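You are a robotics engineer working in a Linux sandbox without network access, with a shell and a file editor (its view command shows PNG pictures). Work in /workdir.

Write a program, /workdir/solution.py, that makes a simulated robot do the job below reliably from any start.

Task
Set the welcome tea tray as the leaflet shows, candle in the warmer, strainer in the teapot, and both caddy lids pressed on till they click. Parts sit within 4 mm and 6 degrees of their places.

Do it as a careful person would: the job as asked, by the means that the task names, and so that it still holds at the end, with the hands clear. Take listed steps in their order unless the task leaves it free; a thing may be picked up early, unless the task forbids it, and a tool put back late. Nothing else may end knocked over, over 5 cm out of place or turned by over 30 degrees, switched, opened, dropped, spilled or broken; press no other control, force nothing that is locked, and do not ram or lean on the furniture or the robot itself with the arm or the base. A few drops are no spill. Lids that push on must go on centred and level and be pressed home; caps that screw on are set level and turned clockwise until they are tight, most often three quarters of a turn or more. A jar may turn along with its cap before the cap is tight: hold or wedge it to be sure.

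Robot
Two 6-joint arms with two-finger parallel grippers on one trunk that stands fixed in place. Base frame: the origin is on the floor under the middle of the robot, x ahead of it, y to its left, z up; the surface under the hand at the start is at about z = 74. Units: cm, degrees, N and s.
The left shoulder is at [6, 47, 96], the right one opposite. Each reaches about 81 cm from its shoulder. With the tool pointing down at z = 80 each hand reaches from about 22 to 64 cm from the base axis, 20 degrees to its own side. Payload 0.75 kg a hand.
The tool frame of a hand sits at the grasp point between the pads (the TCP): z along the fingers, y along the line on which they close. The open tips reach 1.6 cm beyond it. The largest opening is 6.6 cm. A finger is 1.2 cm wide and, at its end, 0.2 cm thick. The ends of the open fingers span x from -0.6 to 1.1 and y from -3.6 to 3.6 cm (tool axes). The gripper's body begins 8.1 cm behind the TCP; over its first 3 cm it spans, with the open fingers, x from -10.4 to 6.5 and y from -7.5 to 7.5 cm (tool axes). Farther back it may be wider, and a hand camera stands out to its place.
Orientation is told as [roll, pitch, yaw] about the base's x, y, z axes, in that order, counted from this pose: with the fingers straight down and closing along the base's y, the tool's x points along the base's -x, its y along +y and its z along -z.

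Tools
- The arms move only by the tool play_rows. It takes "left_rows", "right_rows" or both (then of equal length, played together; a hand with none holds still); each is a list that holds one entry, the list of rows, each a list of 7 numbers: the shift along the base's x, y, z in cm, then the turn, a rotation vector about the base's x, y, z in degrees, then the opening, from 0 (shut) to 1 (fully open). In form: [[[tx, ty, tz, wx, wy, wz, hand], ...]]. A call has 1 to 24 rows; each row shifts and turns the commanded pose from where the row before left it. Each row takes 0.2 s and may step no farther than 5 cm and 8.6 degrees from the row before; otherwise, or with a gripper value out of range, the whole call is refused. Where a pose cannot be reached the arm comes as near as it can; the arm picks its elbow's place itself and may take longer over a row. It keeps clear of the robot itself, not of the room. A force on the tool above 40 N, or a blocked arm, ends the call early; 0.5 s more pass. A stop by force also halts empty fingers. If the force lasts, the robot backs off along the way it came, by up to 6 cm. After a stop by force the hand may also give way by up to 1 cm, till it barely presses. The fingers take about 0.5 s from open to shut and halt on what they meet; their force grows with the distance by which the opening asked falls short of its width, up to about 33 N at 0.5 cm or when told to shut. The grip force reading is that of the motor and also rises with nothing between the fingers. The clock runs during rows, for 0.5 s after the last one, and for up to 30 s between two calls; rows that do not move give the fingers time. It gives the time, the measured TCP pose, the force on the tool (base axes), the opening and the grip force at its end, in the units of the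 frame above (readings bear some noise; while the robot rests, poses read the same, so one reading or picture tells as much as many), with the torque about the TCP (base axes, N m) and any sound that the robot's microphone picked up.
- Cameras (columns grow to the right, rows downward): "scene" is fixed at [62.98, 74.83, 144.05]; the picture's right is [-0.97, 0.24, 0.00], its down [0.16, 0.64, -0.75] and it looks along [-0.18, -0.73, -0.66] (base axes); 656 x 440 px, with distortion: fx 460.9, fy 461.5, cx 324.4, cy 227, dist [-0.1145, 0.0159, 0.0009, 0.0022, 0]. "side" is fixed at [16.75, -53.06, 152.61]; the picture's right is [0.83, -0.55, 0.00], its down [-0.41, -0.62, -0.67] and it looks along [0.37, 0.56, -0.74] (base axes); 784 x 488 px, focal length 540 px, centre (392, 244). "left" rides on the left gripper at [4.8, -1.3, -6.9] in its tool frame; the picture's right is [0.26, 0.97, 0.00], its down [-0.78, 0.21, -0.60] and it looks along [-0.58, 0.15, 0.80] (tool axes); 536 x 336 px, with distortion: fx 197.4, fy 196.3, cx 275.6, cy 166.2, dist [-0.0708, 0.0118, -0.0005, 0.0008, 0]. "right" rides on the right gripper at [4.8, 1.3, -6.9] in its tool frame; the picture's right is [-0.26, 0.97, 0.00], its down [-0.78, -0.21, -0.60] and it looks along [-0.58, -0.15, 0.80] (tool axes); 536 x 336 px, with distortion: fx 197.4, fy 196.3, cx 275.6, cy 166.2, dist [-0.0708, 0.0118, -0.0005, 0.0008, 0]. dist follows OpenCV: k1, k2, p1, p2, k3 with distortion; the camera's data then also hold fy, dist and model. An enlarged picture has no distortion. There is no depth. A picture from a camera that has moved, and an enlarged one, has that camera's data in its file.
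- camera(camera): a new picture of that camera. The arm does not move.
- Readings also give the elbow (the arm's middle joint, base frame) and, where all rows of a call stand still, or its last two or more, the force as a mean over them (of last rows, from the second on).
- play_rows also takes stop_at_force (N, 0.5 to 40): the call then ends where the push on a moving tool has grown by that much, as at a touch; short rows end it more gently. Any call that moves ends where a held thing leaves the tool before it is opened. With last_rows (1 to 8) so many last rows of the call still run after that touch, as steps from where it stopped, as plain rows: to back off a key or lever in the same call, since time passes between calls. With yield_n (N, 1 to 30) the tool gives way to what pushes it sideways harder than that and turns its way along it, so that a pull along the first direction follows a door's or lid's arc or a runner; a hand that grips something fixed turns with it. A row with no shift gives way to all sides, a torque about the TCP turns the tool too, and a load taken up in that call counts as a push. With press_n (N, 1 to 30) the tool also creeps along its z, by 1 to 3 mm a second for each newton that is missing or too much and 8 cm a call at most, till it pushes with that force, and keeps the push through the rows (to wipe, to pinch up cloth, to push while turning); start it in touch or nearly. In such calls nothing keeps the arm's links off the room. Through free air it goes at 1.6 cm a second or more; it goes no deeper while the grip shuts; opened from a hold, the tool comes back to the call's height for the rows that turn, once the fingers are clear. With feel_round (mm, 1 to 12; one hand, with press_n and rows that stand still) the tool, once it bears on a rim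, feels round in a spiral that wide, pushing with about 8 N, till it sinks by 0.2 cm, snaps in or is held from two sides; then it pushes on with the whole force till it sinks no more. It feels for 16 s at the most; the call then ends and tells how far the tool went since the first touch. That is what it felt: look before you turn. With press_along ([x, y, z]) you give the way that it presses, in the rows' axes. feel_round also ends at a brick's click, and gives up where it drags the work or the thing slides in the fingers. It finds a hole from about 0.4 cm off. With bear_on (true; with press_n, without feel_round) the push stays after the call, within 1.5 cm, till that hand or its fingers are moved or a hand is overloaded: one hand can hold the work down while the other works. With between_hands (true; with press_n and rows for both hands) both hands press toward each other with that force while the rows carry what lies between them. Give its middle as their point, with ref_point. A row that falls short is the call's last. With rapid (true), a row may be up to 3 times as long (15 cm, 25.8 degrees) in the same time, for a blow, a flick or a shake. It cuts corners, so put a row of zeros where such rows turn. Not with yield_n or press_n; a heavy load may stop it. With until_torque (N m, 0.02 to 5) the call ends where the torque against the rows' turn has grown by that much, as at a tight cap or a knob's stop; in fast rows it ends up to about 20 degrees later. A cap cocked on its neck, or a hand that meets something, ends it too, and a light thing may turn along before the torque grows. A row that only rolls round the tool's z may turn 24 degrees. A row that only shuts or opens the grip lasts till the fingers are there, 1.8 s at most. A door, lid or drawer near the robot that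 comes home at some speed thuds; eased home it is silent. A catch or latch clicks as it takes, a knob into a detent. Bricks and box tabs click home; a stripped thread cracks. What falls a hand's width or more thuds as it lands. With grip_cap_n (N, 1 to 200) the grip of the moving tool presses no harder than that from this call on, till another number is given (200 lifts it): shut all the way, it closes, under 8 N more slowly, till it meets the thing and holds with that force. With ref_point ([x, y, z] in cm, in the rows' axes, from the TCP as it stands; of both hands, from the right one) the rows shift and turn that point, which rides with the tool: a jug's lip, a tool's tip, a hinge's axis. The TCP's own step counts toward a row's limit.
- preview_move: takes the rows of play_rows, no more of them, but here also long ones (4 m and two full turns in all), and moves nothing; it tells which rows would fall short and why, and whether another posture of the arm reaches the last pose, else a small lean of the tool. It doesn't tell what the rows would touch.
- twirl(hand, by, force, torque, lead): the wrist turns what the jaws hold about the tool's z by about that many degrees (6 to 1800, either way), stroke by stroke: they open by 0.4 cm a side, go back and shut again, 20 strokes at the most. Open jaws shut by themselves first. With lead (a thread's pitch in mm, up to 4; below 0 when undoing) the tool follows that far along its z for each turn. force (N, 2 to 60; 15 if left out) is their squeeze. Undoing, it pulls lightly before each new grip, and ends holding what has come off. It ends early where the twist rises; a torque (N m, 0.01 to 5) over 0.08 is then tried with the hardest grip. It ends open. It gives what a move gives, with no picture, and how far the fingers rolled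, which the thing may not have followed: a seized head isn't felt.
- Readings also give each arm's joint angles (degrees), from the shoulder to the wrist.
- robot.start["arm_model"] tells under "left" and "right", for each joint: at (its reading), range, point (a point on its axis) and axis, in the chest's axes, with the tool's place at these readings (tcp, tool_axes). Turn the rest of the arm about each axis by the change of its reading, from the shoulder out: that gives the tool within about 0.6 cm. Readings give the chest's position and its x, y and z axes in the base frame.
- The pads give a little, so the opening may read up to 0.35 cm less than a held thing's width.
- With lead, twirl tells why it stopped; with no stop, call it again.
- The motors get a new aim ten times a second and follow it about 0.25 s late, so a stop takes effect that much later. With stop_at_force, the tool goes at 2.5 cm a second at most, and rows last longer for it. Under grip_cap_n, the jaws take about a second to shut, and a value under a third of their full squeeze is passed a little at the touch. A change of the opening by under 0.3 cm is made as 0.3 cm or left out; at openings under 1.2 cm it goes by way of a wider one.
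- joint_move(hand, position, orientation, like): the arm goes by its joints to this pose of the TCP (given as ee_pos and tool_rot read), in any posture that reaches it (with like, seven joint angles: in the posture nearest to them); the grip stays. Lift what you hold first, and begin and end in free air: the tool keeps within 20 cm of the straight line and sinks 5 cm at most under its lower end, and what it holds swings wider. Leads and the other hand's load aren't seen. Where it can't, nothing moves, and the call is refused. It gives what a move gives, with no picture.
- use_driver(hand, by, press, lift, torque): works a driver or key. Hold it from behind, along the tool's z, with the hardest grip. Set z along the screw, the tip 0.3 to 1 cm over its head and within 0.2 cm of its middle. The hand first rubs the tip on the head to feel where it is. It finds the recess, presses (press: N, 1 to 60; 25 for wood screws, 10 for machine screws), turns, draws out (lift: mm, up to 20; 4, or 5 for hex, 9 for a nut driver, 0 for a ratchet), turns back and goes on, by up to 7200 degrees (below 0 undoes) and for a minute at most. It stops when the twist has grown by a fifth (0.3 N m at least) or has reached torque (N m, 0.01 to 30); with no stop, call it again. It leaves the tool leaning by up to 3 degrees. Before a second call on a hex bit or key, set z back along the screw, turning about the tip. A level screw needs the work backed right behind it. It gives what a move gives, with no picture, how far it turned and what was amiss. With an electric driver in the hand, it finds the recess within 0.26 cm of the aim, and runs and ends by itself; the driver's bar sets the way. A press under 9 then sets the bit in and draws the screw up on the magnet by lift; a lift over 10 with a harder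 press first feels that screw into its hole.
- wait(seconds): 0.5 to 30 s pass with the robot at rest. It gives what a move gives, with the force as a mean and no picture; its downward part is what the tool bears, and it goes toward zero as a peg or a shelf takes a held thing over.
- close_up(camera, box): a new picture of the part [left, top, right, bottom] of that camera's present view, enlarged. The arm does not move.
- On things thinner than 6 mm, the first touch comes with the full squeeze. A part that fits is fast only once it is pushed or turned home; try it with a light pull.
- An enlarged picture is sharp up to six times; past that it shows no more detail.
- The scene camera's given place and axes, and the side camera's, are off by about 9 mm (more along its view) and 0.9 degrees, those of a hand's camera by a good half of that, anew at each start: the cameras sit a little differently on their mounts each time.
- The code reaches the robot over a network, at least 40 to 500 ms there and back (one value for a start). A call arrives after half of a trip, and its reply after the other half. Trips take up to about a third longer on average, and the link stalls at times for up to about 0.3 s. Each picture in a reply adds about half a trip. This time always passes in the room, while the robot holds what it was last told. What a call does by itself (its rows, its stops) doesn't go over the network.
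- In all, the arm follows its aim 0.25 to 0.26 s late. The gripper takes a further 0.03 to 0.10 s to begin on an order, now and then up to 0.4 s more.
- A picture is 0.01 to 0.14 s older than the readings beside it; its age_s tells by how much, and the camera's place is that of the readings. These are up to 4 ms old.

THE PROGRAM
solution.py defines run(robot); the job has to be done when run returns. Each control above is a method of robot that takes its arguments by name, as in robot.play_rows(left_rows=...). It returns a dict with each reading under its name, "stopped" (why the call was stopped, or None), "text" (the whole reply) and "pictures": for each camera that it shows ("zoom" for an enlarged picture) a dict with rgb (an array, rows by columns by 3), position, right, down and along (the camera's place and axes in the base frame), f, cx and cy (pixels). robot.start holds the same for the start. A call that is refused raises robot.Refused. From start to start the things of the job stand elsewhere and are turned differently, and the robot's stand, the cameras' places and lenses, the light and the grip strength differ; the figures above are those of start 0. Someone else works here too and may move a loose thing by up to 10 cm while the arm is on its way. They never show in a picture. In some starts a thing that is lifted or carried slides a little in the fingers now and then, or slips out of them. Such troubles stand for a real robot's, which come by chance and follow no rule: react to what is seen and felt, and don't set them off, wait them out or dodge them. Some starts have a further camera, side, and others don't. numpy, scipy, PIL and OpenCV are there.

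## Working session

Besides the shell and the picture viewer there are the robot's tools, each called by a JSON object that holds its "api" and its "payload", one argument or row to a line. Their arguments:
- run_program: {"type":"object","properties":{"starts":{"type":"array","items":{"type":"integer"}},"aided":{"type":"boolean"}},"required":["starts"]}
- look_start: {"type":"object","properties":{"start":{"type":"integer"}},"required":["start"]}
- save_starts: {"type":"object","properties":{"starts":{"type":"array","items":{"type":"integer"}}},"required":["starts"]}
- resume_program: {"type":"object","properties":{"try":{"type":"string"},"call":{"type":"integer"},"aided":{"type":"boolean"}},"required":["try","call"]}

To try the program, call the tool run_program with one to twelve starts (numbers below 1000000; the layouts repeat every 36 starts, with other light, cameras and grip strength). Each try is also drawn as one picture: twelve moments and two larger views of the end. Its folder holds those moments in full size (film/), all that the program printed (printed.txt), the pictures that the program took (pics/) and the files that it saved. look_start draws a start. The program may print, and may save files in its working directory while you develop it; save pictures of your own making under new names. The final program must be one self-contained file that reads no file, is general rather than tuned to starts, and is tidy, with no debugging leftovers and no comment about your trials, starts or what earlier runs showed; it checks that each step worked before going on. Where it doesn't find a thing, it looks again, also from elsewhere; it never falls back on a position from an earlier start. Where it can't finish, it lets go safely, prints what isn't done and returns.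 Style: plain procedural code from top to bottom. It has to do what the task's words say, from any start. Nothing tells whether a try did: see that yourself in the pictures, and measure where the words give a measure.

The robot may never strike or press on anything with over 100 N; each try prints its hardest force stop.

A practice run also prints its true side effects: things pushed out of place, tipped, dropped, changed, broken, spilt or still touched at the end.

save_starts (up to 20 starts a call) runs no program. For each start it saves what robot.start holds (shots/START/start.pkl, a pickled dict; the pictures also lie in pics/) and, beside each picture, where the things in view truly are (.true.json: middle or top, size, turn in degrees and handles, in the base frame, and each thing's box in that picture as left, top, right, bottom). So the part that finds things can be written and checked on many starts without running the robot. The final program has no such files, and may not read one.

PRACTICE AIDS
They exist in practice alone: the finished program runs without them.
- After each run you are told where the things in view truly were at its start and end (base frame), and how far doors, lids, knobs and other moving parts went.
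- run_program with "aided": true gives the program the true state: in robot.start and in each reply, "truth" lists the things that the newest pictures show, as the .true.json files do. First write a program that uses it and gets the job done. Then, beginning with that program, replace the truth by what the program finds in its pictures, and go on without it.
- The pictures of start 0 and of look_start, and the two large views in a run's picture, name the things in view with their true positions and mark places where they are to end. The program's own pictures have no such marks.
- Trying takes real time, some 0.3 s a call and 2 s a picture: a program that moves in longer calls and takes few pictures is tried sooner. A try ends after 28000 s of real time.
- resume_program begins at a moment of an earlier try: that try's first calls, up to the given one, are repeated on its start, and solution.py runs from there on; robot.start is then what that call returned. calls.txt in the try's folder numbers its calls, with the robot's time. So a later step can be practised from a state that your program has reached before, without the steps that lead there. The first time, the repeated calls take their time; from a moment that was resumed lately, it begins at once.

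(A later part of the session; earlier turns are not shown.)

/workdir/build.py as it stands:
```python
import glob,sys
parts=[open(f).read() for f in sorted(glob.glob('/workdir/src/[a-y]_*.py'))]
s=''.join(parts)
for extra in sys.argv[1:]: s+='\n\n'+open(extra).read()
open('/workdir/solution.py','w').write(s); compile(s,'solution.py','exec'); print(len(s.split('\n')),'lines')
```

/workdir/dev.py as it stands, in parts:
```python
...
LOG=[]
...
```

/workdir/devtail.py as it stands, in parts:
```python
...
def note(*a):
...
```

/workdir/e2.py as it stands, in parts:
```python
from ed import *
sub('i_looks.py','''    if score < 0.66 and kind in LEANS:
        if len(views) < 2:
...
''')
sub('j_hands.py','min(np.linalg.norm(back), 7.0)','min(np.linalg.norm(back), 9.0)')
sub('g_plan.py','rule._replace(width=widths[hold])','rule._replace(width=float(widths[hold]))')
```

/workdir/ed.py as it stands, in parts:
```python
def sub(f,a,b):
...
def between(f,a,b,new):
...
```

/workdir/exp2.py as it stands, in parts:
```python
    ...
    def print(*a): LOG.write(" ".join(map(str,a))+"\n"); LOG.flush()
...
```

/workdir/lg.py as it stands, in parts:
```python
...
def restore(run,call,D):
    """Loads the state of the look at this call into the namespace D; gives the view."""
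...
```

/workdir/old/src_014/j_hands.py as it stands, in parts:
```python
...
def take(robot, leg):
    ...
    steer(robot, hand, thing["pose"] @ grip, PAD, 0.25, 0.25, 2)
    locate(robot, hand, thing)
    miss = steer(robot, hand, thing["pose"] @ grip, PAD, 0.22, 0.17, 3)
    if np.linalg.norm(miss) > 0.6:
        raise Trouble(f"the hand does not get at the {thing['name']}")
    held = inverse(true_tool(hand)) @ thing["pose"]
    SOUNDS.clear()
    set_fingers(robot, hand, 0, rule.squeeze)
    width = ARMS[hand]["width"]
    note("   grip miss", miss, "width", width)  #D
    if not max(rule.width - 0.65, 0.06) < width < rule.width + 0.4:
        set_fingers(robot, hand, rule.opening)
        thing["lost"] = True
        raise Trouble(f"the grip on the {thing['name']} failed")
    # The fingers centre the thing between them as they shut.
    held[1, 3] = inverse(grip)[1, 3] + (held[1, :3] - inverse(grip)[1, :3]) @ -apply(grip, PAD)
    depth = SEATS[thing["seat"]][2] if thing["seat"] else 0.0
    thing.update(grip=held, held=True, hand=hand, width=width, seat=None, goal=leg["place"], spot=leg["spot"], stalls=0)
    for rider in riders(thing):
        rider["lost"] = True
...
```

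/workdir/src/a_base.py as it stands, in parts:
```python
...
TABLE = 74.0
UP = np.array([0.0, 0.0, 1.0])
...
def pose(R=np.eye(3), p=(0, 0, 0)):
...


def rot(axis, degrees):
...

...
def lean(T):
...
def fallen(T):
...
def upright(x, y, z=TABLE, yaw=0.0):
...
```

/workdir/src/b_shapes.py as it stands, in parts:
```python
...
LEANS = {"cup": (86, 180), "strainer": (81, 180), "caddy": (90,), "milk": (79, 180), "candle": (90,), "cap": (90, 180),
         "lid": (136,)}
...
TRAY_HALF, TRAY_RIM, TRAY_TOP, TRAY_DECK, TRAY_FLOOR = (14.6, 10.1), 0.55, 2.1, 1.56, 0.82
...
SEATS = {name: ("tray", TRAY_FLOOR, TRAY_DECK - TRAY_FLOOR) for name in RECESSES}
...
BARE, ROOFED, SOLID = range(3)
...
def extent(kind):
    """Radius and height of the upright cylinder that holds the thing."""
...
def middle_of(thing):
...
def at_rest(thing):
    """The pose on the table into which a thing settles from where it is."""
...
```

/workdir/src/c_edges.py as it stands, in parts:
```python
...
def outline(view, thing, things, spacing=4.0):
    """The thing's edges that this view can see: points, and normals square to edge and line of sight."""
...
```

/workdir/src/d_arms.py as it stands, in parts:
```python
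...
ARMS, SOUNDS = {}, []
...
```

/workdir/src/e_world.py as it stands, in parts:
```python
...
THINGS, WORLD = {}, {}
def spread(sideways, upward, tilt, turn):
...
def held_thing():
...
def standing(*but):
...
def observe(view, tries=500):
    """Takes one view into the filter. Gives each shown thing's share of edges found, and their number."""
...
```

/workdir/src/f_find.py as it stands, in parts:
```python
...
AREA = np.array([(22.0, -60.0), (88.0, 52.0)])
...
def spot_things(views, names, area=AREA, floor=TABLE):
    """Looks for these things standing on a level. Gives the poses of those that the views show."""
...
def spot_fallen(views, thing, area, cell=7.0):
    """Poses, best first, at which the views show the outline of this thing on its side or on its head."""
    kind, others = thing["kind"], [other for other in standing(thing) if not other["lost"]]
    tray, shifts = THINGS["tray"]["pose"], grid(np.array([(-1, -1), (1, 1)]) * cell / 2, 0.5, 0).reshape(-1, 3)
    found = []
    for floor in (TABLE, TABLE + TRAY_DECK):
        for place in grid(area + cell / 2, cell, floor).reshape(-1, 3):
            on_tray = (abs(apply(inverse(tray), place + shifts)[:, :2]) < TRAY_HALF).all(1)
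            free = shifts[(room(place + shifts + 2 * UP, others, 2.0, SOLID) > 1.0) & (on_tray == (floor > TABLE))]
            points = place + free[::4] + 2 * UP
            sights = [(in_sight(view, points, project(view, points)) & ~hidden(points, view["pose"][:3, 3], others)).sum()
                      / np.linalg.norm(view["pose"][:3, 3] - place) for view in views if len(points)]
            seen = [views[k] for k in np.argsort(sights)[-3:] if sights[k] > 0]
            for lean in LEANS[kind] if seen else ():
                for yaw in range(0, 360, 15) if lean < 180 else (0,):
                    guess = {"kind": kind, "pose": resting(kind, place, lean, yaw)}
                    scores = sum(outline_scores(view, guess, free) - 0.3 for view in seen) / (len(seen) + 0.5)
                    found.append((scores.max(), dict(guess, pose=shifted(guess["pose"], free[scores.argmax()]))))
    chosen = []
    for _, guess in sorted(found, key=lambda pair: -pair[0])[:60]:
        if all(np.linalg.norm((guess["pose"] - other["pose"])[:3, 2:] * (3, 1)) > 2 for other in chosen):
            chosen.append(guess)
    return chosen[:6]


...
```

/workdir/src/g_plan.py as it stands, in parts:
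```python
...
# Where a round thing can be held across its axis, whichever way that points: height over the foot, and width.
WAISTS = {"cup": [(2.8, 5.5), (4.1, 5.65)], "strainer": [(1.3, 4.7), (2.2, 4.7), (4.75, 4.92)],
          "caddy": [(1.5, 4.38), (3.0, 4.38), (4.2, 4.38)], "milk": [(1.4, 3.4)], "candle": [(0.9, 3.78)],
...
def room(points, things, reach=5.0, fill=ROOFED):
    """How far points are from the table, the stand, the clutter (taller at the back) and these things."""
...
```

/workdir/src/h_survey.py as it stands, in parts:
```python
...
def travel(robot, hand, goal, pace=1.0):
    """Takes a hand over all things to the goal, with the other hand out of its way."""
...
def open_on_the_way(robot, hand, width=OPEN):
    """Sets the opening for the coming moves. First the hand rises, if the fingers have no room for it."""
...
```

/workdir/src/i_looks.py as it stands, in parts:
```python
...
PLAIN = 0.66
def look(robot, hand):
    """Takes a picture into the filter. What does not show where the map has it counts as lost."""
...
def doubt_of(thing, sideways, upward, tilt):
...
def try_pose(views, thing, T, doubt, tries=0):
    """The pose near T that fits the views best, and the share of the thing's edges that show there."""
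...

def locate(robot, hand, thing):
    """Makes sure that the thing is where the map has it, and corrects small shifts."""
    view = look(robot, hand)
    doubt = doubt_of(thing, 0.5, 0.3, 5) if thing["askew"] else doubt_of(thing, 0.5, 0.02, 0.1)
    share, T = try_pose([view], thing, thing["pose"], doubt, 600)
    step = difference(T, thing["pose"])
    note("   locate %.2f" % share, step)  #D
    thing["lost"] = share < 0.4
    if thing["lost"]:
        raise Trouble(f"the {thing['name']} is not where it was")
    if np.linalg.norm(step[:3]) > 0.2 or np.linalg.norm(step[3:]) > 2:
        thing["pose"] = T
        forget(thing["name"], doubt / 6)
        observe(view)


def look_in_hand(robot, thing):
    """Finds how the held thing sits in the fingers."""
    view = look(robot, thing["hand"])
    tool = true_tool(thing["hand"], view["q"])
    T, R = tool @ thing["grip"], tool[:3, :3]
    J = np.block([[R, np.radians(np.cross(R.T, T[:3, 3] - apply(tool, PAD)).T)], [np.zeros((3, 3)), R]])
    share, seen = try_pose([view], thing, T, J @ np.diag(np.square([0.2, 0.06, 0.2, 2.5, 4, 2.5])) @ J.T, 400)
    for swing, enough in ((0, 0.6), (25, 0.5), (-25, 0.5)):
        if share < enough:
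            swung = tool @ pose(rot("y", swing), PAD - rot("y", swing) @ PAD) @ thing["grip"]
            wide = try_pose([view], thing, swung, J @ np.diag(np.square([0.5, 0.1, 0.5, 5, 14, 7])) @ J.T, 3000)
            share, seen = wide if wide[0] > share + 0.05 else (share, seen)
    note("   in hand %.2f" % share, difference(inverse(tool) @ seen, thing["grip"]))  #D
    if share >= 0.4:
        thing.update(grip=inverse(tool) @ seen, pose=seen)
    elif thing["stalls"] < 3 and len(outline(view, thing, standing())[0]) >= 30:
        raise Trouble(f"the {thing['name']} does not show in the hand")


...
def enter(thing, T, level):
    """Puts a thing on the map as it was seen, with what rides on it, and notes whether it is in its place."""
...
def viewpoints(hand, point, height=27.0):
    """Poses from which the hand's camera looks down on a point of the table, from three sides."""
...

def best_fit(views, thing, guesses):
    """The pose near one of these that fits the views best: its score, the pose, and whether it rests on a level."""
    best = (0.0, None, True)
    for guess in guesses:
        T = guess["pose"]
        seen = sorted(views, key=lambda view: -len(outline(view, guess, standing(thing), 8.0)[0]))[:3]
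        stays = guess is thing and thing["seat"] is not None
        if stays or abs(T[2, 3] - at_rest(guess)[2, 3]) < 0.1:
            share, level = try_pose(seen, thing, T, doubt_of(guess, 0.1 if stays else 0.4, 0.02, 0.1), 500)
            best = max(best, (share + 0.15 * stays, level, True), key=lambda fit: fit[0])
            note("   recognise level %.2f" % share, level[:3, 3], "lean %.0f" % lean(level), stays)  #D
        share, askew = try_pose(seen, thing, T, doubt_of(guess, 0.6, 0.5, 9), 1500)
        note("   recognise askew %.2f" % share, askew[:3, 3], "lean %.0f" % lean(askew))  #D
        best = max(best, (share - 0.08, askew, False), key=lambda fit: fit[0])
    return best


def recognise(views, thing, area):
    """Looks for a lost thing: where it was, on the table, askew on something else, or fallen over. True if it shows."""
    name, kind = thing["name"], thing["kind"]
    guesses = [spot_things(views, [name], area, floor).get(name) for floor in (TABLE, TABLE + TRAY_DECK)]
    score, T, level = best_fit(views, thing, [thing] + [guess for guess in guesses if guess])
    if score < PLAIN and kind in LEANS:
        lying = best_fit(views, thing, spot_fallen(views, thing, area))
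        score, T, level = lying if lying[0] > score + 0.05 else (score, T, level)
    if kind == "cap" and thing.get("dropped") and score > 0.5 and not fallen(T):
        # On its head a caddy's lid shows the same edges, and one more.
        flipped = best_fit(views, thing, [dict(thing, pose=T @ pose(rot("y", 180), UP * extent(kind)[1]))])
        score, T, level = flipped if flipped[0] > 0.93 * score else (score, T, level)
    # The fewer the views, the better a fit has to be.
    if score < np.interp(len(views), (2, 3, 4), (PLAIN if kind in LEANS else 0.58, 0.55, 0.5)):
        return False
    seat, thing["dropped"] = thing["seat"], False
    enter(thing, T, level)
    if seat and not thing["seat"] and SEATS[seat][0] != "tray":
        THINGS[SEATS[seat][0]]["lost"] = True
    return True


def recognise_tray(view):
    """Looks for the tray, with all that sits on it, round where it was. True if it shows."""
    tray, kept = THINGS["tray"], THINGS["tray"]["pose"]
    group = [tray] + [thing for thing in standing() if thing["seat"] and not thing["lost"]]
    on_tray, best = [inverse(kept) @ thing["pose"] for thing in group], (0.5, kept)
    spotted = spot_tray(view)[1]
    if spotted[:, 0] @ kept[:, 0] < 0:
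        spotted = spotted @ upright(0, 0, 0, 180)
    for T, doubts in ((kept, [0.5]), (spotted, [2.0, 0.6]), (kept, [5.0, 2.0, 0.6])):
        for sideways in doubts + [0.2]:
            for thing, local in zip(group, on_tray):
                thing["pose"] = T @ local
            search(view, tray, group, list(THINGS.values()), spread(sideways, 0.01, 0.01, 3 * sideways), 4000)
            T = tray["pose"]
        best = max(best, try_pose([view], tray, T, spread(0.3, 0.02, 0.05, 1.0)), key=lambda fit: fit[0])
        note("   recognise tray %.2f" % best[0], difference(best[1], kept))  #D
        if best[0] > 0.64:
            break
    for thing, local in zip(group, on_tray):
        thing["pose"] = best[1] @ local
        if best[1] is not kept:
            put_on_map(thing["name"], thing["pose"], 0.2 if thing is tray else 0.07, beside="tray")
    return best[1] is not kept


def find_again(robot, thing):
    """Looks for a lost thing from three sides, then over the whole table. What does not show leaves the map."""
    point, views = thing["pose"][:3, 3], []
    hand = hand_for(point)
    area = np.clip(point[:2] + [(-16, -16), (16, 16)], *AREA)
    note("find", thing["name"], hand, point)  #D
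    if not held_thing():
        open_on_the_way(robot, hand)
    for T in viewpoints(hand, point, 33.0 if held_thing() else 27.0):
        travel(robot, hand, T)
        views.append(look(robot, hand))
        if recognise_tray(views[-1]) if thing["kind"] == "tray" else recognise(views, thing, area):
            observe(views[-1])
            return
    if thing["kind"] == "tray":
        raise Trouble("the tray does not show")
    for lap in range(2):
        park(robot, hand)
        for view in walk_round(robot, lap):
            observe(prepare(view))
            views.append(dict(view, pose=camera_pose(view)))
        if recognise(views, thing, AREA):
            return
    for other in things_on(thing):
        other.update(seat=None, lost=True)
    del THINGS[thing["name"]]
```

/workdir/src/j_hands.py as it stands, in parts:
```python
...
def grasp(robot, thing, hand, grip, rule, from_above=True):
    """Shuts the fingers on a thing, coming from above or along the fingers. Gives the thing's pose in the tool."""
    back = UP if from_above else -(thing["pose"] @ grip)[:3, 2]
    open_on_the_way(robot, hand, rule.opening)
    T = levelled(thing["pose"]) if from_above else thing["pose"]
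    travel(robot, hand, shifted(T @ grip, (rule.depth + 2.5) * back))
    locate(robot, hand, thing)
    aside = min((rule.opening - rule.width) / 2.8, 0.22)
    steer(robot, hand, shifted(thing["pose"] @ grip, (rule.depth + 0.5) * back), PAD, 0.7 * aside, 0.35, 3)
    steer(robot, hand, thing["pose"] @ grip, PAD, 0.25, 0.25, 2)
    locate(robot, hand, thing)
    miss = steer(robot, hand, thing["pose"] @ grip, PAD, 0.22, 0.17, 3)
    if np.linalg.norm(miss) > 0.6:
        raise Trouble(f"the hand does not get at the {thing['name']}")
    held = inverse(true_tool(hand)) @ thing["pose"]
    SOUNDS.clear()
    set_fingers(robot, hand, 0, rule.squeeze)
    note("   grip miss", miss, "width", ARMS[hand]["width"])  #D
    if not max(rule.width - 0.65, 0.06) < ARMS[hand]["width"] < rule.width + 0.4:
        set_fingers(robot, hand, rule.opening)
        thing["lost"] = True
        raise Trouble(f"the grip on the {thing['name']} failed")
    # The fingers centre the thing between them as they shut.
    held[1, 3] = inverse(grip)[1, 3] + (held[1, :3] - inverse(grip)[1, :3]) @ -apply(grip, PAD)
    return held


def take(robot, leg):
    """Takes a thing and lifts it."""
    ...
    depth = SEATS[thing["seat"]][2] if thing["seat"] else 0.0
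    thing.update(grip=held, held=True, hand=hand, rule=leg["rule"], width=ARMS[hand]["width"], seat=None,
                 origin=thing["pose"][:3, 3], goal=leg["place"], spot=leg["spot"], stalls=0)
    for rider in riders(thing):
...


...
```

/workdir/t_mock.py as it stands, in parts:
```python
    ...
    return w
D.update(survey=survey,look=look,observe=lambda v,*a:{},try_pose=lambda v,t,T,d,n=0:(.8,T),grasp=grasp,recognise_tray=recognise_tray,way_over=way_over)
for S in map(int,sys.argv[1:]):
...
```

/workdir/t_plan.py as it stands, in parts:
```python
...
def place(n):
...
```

View /workdir/pics/flip1.png

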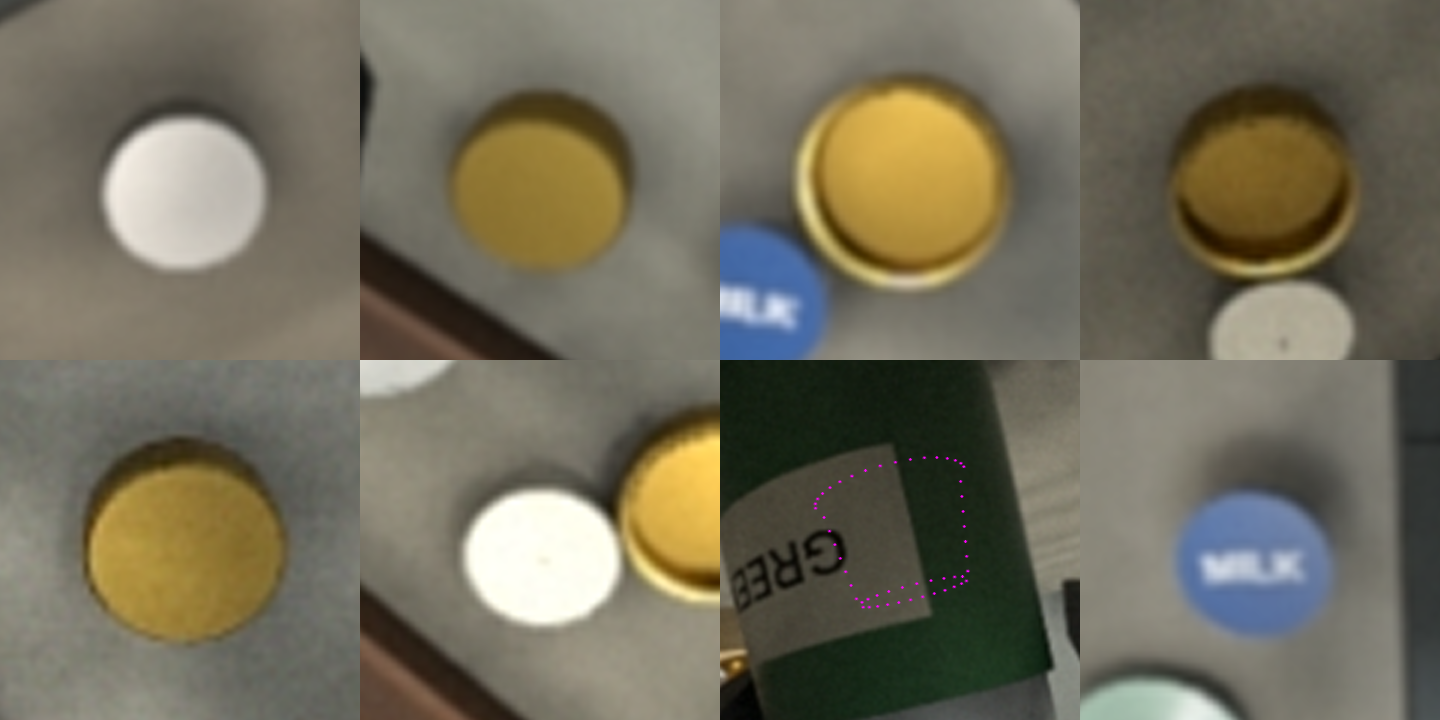

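```bash
cd /workdir; export OMP_NUM_THREADS=1 OPENBLAS_NUM_THREADS=1; cat > e3.py <<'EOF'
from ed import *
sub('g_plan.py','[(1.3, 4.7), (2.2, 4.7), (4.75, 4.92)]','[(1.3, 4.8), (2.2, 4.8)]')
sub('j_hands.py','''< ARMS[hand]["width"] < rule.width + 0.4:''','''< ARMS[hand]["width"] < rule.width + (0.4 if from_above else 0.6):''')
sub('j_hands.py','''    thing.update(grip=held, held=True, hand=hand, rule=leg["rule"], width=ARMS[hand]["width"], seat=None,
''','''    width = ARMS[hand]["width"]
    rule = leg["rule"]._replace(width=max(width, leg["rule"].width))
    thing.update(grip=held, held=True, hand=hand, rule=rule, width=width, seat=None,
''')
sub('i_looks.py','''    view = look(robot, hand)
    doubt = doubt_of(thing, 0.5, 0.3, 5)''','''    view = look(robot, hand)
    if is_hidden(view, thing):
        return
    doubt = doubt_of(thing, 0.5, 0.3, 5)''')
sub('i_looks.py','''    elif thing["stalls"] < 3 and len(outline(view, thing, standing())[0]) >= 30:''','''    elif thing["stalls"] < 3 and not is_hidden(view, thing):''')
sub('i_looks.py','''def locate(''','''def is_hidden(view, thing):
    return len(outline(view, thing, [other for other in standing() if not other["lost"]])[0]) < 30


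def locate(''')
between('i_looks.py','def recognise(views','def recognise_tray','''def on_its_head(views, cap, T):
    """The pose of a caddy's lid that stands near T hollow side up, else None. So it shows one edge more."""
    seen = best_views(views, dict(cap, pose=T), cap)
    T = upright(*T[:2, 3], TABLE + TRAY_DECK * (T[2, 2] * T[2, 3] > TABLE + 1.1))
    doubt, flip = spread(0.4, 0.02, 0.1, 0.01), pose(rot("y", 180), UP * extent("cap")[1])
    (share, _), (other, flipped) = (try_pose(seen, cap, each, doubt, 500) for each in (T, T @ flip))
    note("   flip? %.2f %.2f" % (share, other))  #D
    return flipped if other > max(0.95 * share, 0.5) else None


def recognise(views, thing, area, enough):
    """Looks for a lost thing: where it was, on the table, askew on something else, or fallen over. True if it shows."""
    name, kind = thing["name"], thing["kind"]
    guesses = [spot_things(views, [name], area, floor).get(name) for floor in (TABLE, TABLE + TRAY_DECK)]
    score, T, level = best_fit(views, thing, [thing] + [guess for guess in guesses if guess])
    if score < PLAIN and kind in LEANS:
        lying = best_fit(views, thing, spot_fallen(views, thing, area))
        score, T, level = lying if lying[0] > score + 0.05 else (score, T, level)
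    if score < enough:
        return False
    flipped = on_its_head(views, thing, T) if kind == "cap" and thing.get("dropped") and not fallen(T) else None
    if flipped is not None:
        T, level = flipped, True
    seat, thing["dropped"] = thing["seat"], False
    enter(thing, T, level)
    if seat and not thing["seat"] and SEATS[seat][0] != "tray":
        THINGS[SEATS[seat][0]]["lost"] = True
    return True


''')
sub('i_looks.py','(T[2, 2] * T[2, 3] > TABLE + 1.1)','(T[2, 3] > TABLE + 1.1)')
sub('i_looks.py','''def best_fit(''','''def best_views(views, guess, thing):
    """The three views that show the most of a thing, were it where the guess has it."""
    return sorted(views, key=lambda view: -len(outline(view, guess, standing(thing), 8.0)[0]))[:3]


def best_fit(''')
sub('i_looks.py','''        T = guess["pose"]
        seen = sorted(views, key=lambda view: -len(outline(view, guess, standing(thing), 8.0)[0]))[:3]
''','''        T, seen = guess["pose"], best_views(views, guess, thing)
''')
sub('i_looks.py','''        best = max(best, (share - 0.08, askew, False), key=lambda fit: fit[0])
''','''        sunk = (at_rest(dict(guess, pose=askew)) - askew)[2, 3] > 0.5
        best = max(best, (share - 0.08 - 0.1 * sunk, askew, False), key=lambda fit: fit[0])
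''')
between('i_looks.py','''    area = np.clip(point[:2]''','''    if thing["kind"] == "tray":
        raise''','''    table = np.maximum(AREA, (WORLD["front"] - 2, -np.inf))
    area = np.clip(point[:2] + [(-16, -16), (16, 16)], *table)
    note("find", thing["name"], hand, point)  #D
    if not held_thing():
        open_on_the_way(robot, hand)
    lookouts = list(viewpoints(hand, point, 33.0 if held_thing() else 27.0))
    for T in lookouts:
        travel(robot, hand, T)
        views.append(look(robot, hand))
        enough = 0.54 if T is lookouts[-1] else PLAIN
        if recognise_tray(views[-1]) if thing["kind"] == "tray" else recognise(views, thing, area, enough):
            observe(views[-1])
            return
''')
sub('i_looks.py','recognise(views, thing, AREA):','recognise(views, thing, table, 0.5):')
sub('f_find.py','''            free = shifts[(room(place + shifts + 2 * UP, others, 2.0, SOLID) > 1.0) & (on_tray == (floor > TABLE))]
''','''            able = (on_tray == (floor > TABLE)) & (place[0] + shifts[:, 0] > WORLD["front"])
            free = shifts[able & (room(place + shifts + 2 * UP, others, 2.0, SOLID) > 1.0)]
''')
EOF
python3 e3.py; cat > t_fall2.py <<'EOF'
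from dev import *
import dev; from lg import *
D=vars(dev)
for run,calls,name,at in (('017_start1',[92],'cap 1',(31.6,-2.9)),('017_start2',[132],'cap 1',(27.8,7.9)),('017_start0',[92],'cap 1',(38,-1)),('017_start0',[122,124,126],'strainer',(34.9,16.8)),('017_start1',[142,144],'milk 1',(26.4,.3))):
    views=[restore(run,c,D) for c in calls]; t=THINGS[name]; t.update(pose=upright(*at),lost=True,dropped=True,seat=None)
    area=np.clip(t['pose'][:2,3]+[(-16,-16),(16,16)],*np.maximum(AREA,(WORLD['front']-2,-np.inf))); LOG.clear()
    ok=recognise(views,t,area,.54); print(run,name,'front',WORLD['front'],ok,middle_of(t),'lean %.0f'%lean(t['pose']),t['askew'],[l for l in LOG if 'flip' in l])
EOF
python3 t_fall2.py; timeout 300 python3 t_mock.py 11 3; python3 build.py devtail.py
```

```text
017_start1 cap 1 front 26.5 True [31.64 -5.61 74.8 ] lean 180 False ['[flip? 0.70 0.73]']
017_start2 cap 1 front 26.0 True [34.21  1.55 74.8 ] lean 180 False ['[flip? 0.66 0.66]']
017_start0 cap 1 front 30.0 True [40.28  0.6  74.8 ] lean 0 False ['[flip? 0.78 0.67]']
017_start0 strainer front 30.0 False [34.9 16.8 76.5] lean 0 False []
017_start1 milk 1 front 26.5 True [29.3   3.66 75.25] lean 0 False []
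2309 linesTraceback (most recent call last):
  File "/workdir/t_mock.py", line 49, in <module>
    LOG.clear(); R.__init__(); t0=time.process_time(); D['run'](R); print(S,R.n,'calls %.0f s'%R.t,'cpu %.0f'%(time.process_time()-t0),[l for l in LOG if 'TROUBLE' in l or 'press' in l or 'END' in l])
                                                       ~~~~~~~~^^^
  File "/workdir/src/k_task.py", line 219, in run
    elif not advance(robot, tries) or held_thing() and held_thing()["stalls"] > 6:
             ~~~~~~~^^^^^^^^^^^^^^
  File "/workdir/src/k_task.py", line 183, in advance
    elif not settle_tray(robot, tries):
             ~~~~~~~~~~~^^^^^^^^^^^^^^
  File "/workdir/src/k_task.py", line 138, in settle_tray
    slide_tray(robot, end, *plan_pinch(end))
    ~~~~~~~~~~^^^^^^^^^^^^^^^^^^^^^^^^^^^^^^
  File "/workdir/src/j_hands.py", line 49, in slide_tray
    held = grasp(robot, tray, hand, grip, GRIPS["tray"])
  File "/workdir/t_mock.py", line 38, in grasp
    def grasp(robot,thing,*a): R.target=a[2]; return _grasp(robot,thing,*a)
                                                     ~~~~~~^^^^^^^^^^^^^^^^
  File "/workdir/src/j_hands.py", line 11, in grasp
    locate(robot, hand, thing)
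    ~~~~~~^^^^^^^^^^^^^^^^^^^^
  File "/workdir/src/i_looks.py", line 41, in locate
    if is_hidden(view, thing):
       ~~~~~~~~~^^^^^^^^^^^^^
  File "/workdir/src/i_looks.py", line 35, in is_hidden
    return len(outline(view, thing, [other for other in standing() if not other["lost"]])[0]) < 30
               ~~~~~~~^^^^^^^^^^^^^^^^^^^^^^^^^^^^^^^^^^^^^^^^^^^^^^^^^^^^^^^^^^^^^^^^^^^
  File "/workdir/src/c_edges.py", line 92, in outline
    eye, kind = view["pose"][:3, 3], thing["kind"]
                ~~~~^^^^^^^^
KeyError: 'pose'
```

```bash
cd /workdir; export OMP_NUM_THREADS=1 OPENBLAS_NUM_THREADS=1; sed -i 's/D.update(survey=survey,/D.update(is_hidden=lambda v,t:False,survey=survey,/' t_mock.py; timeout 300 python3 t_mock.py 11 3; python3 build.py devtail.py; cp -r src old/src_018
```

```text
The tray is set.
11 213 calls 366 s cpu 9 ['[press cap 2 right tilt 45.0 cost 4.4]', '[press cap 1 right tilt 30.0 cost 2.7]', '[END []]']
   min gap held 0.9 empty 1.6 dq 8 mean height 5.7
The tray is set.
3 196 calls 347 s cpu 8 ['[press cap 1 right tilt 36.0 cost 3.3]', '[press cap 2 right tilt 27.0 cost 2.2]', '[END []]']
   min gap held 0.9 empty 2.0 dq 13 mean height 5.7
2309 lines
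```

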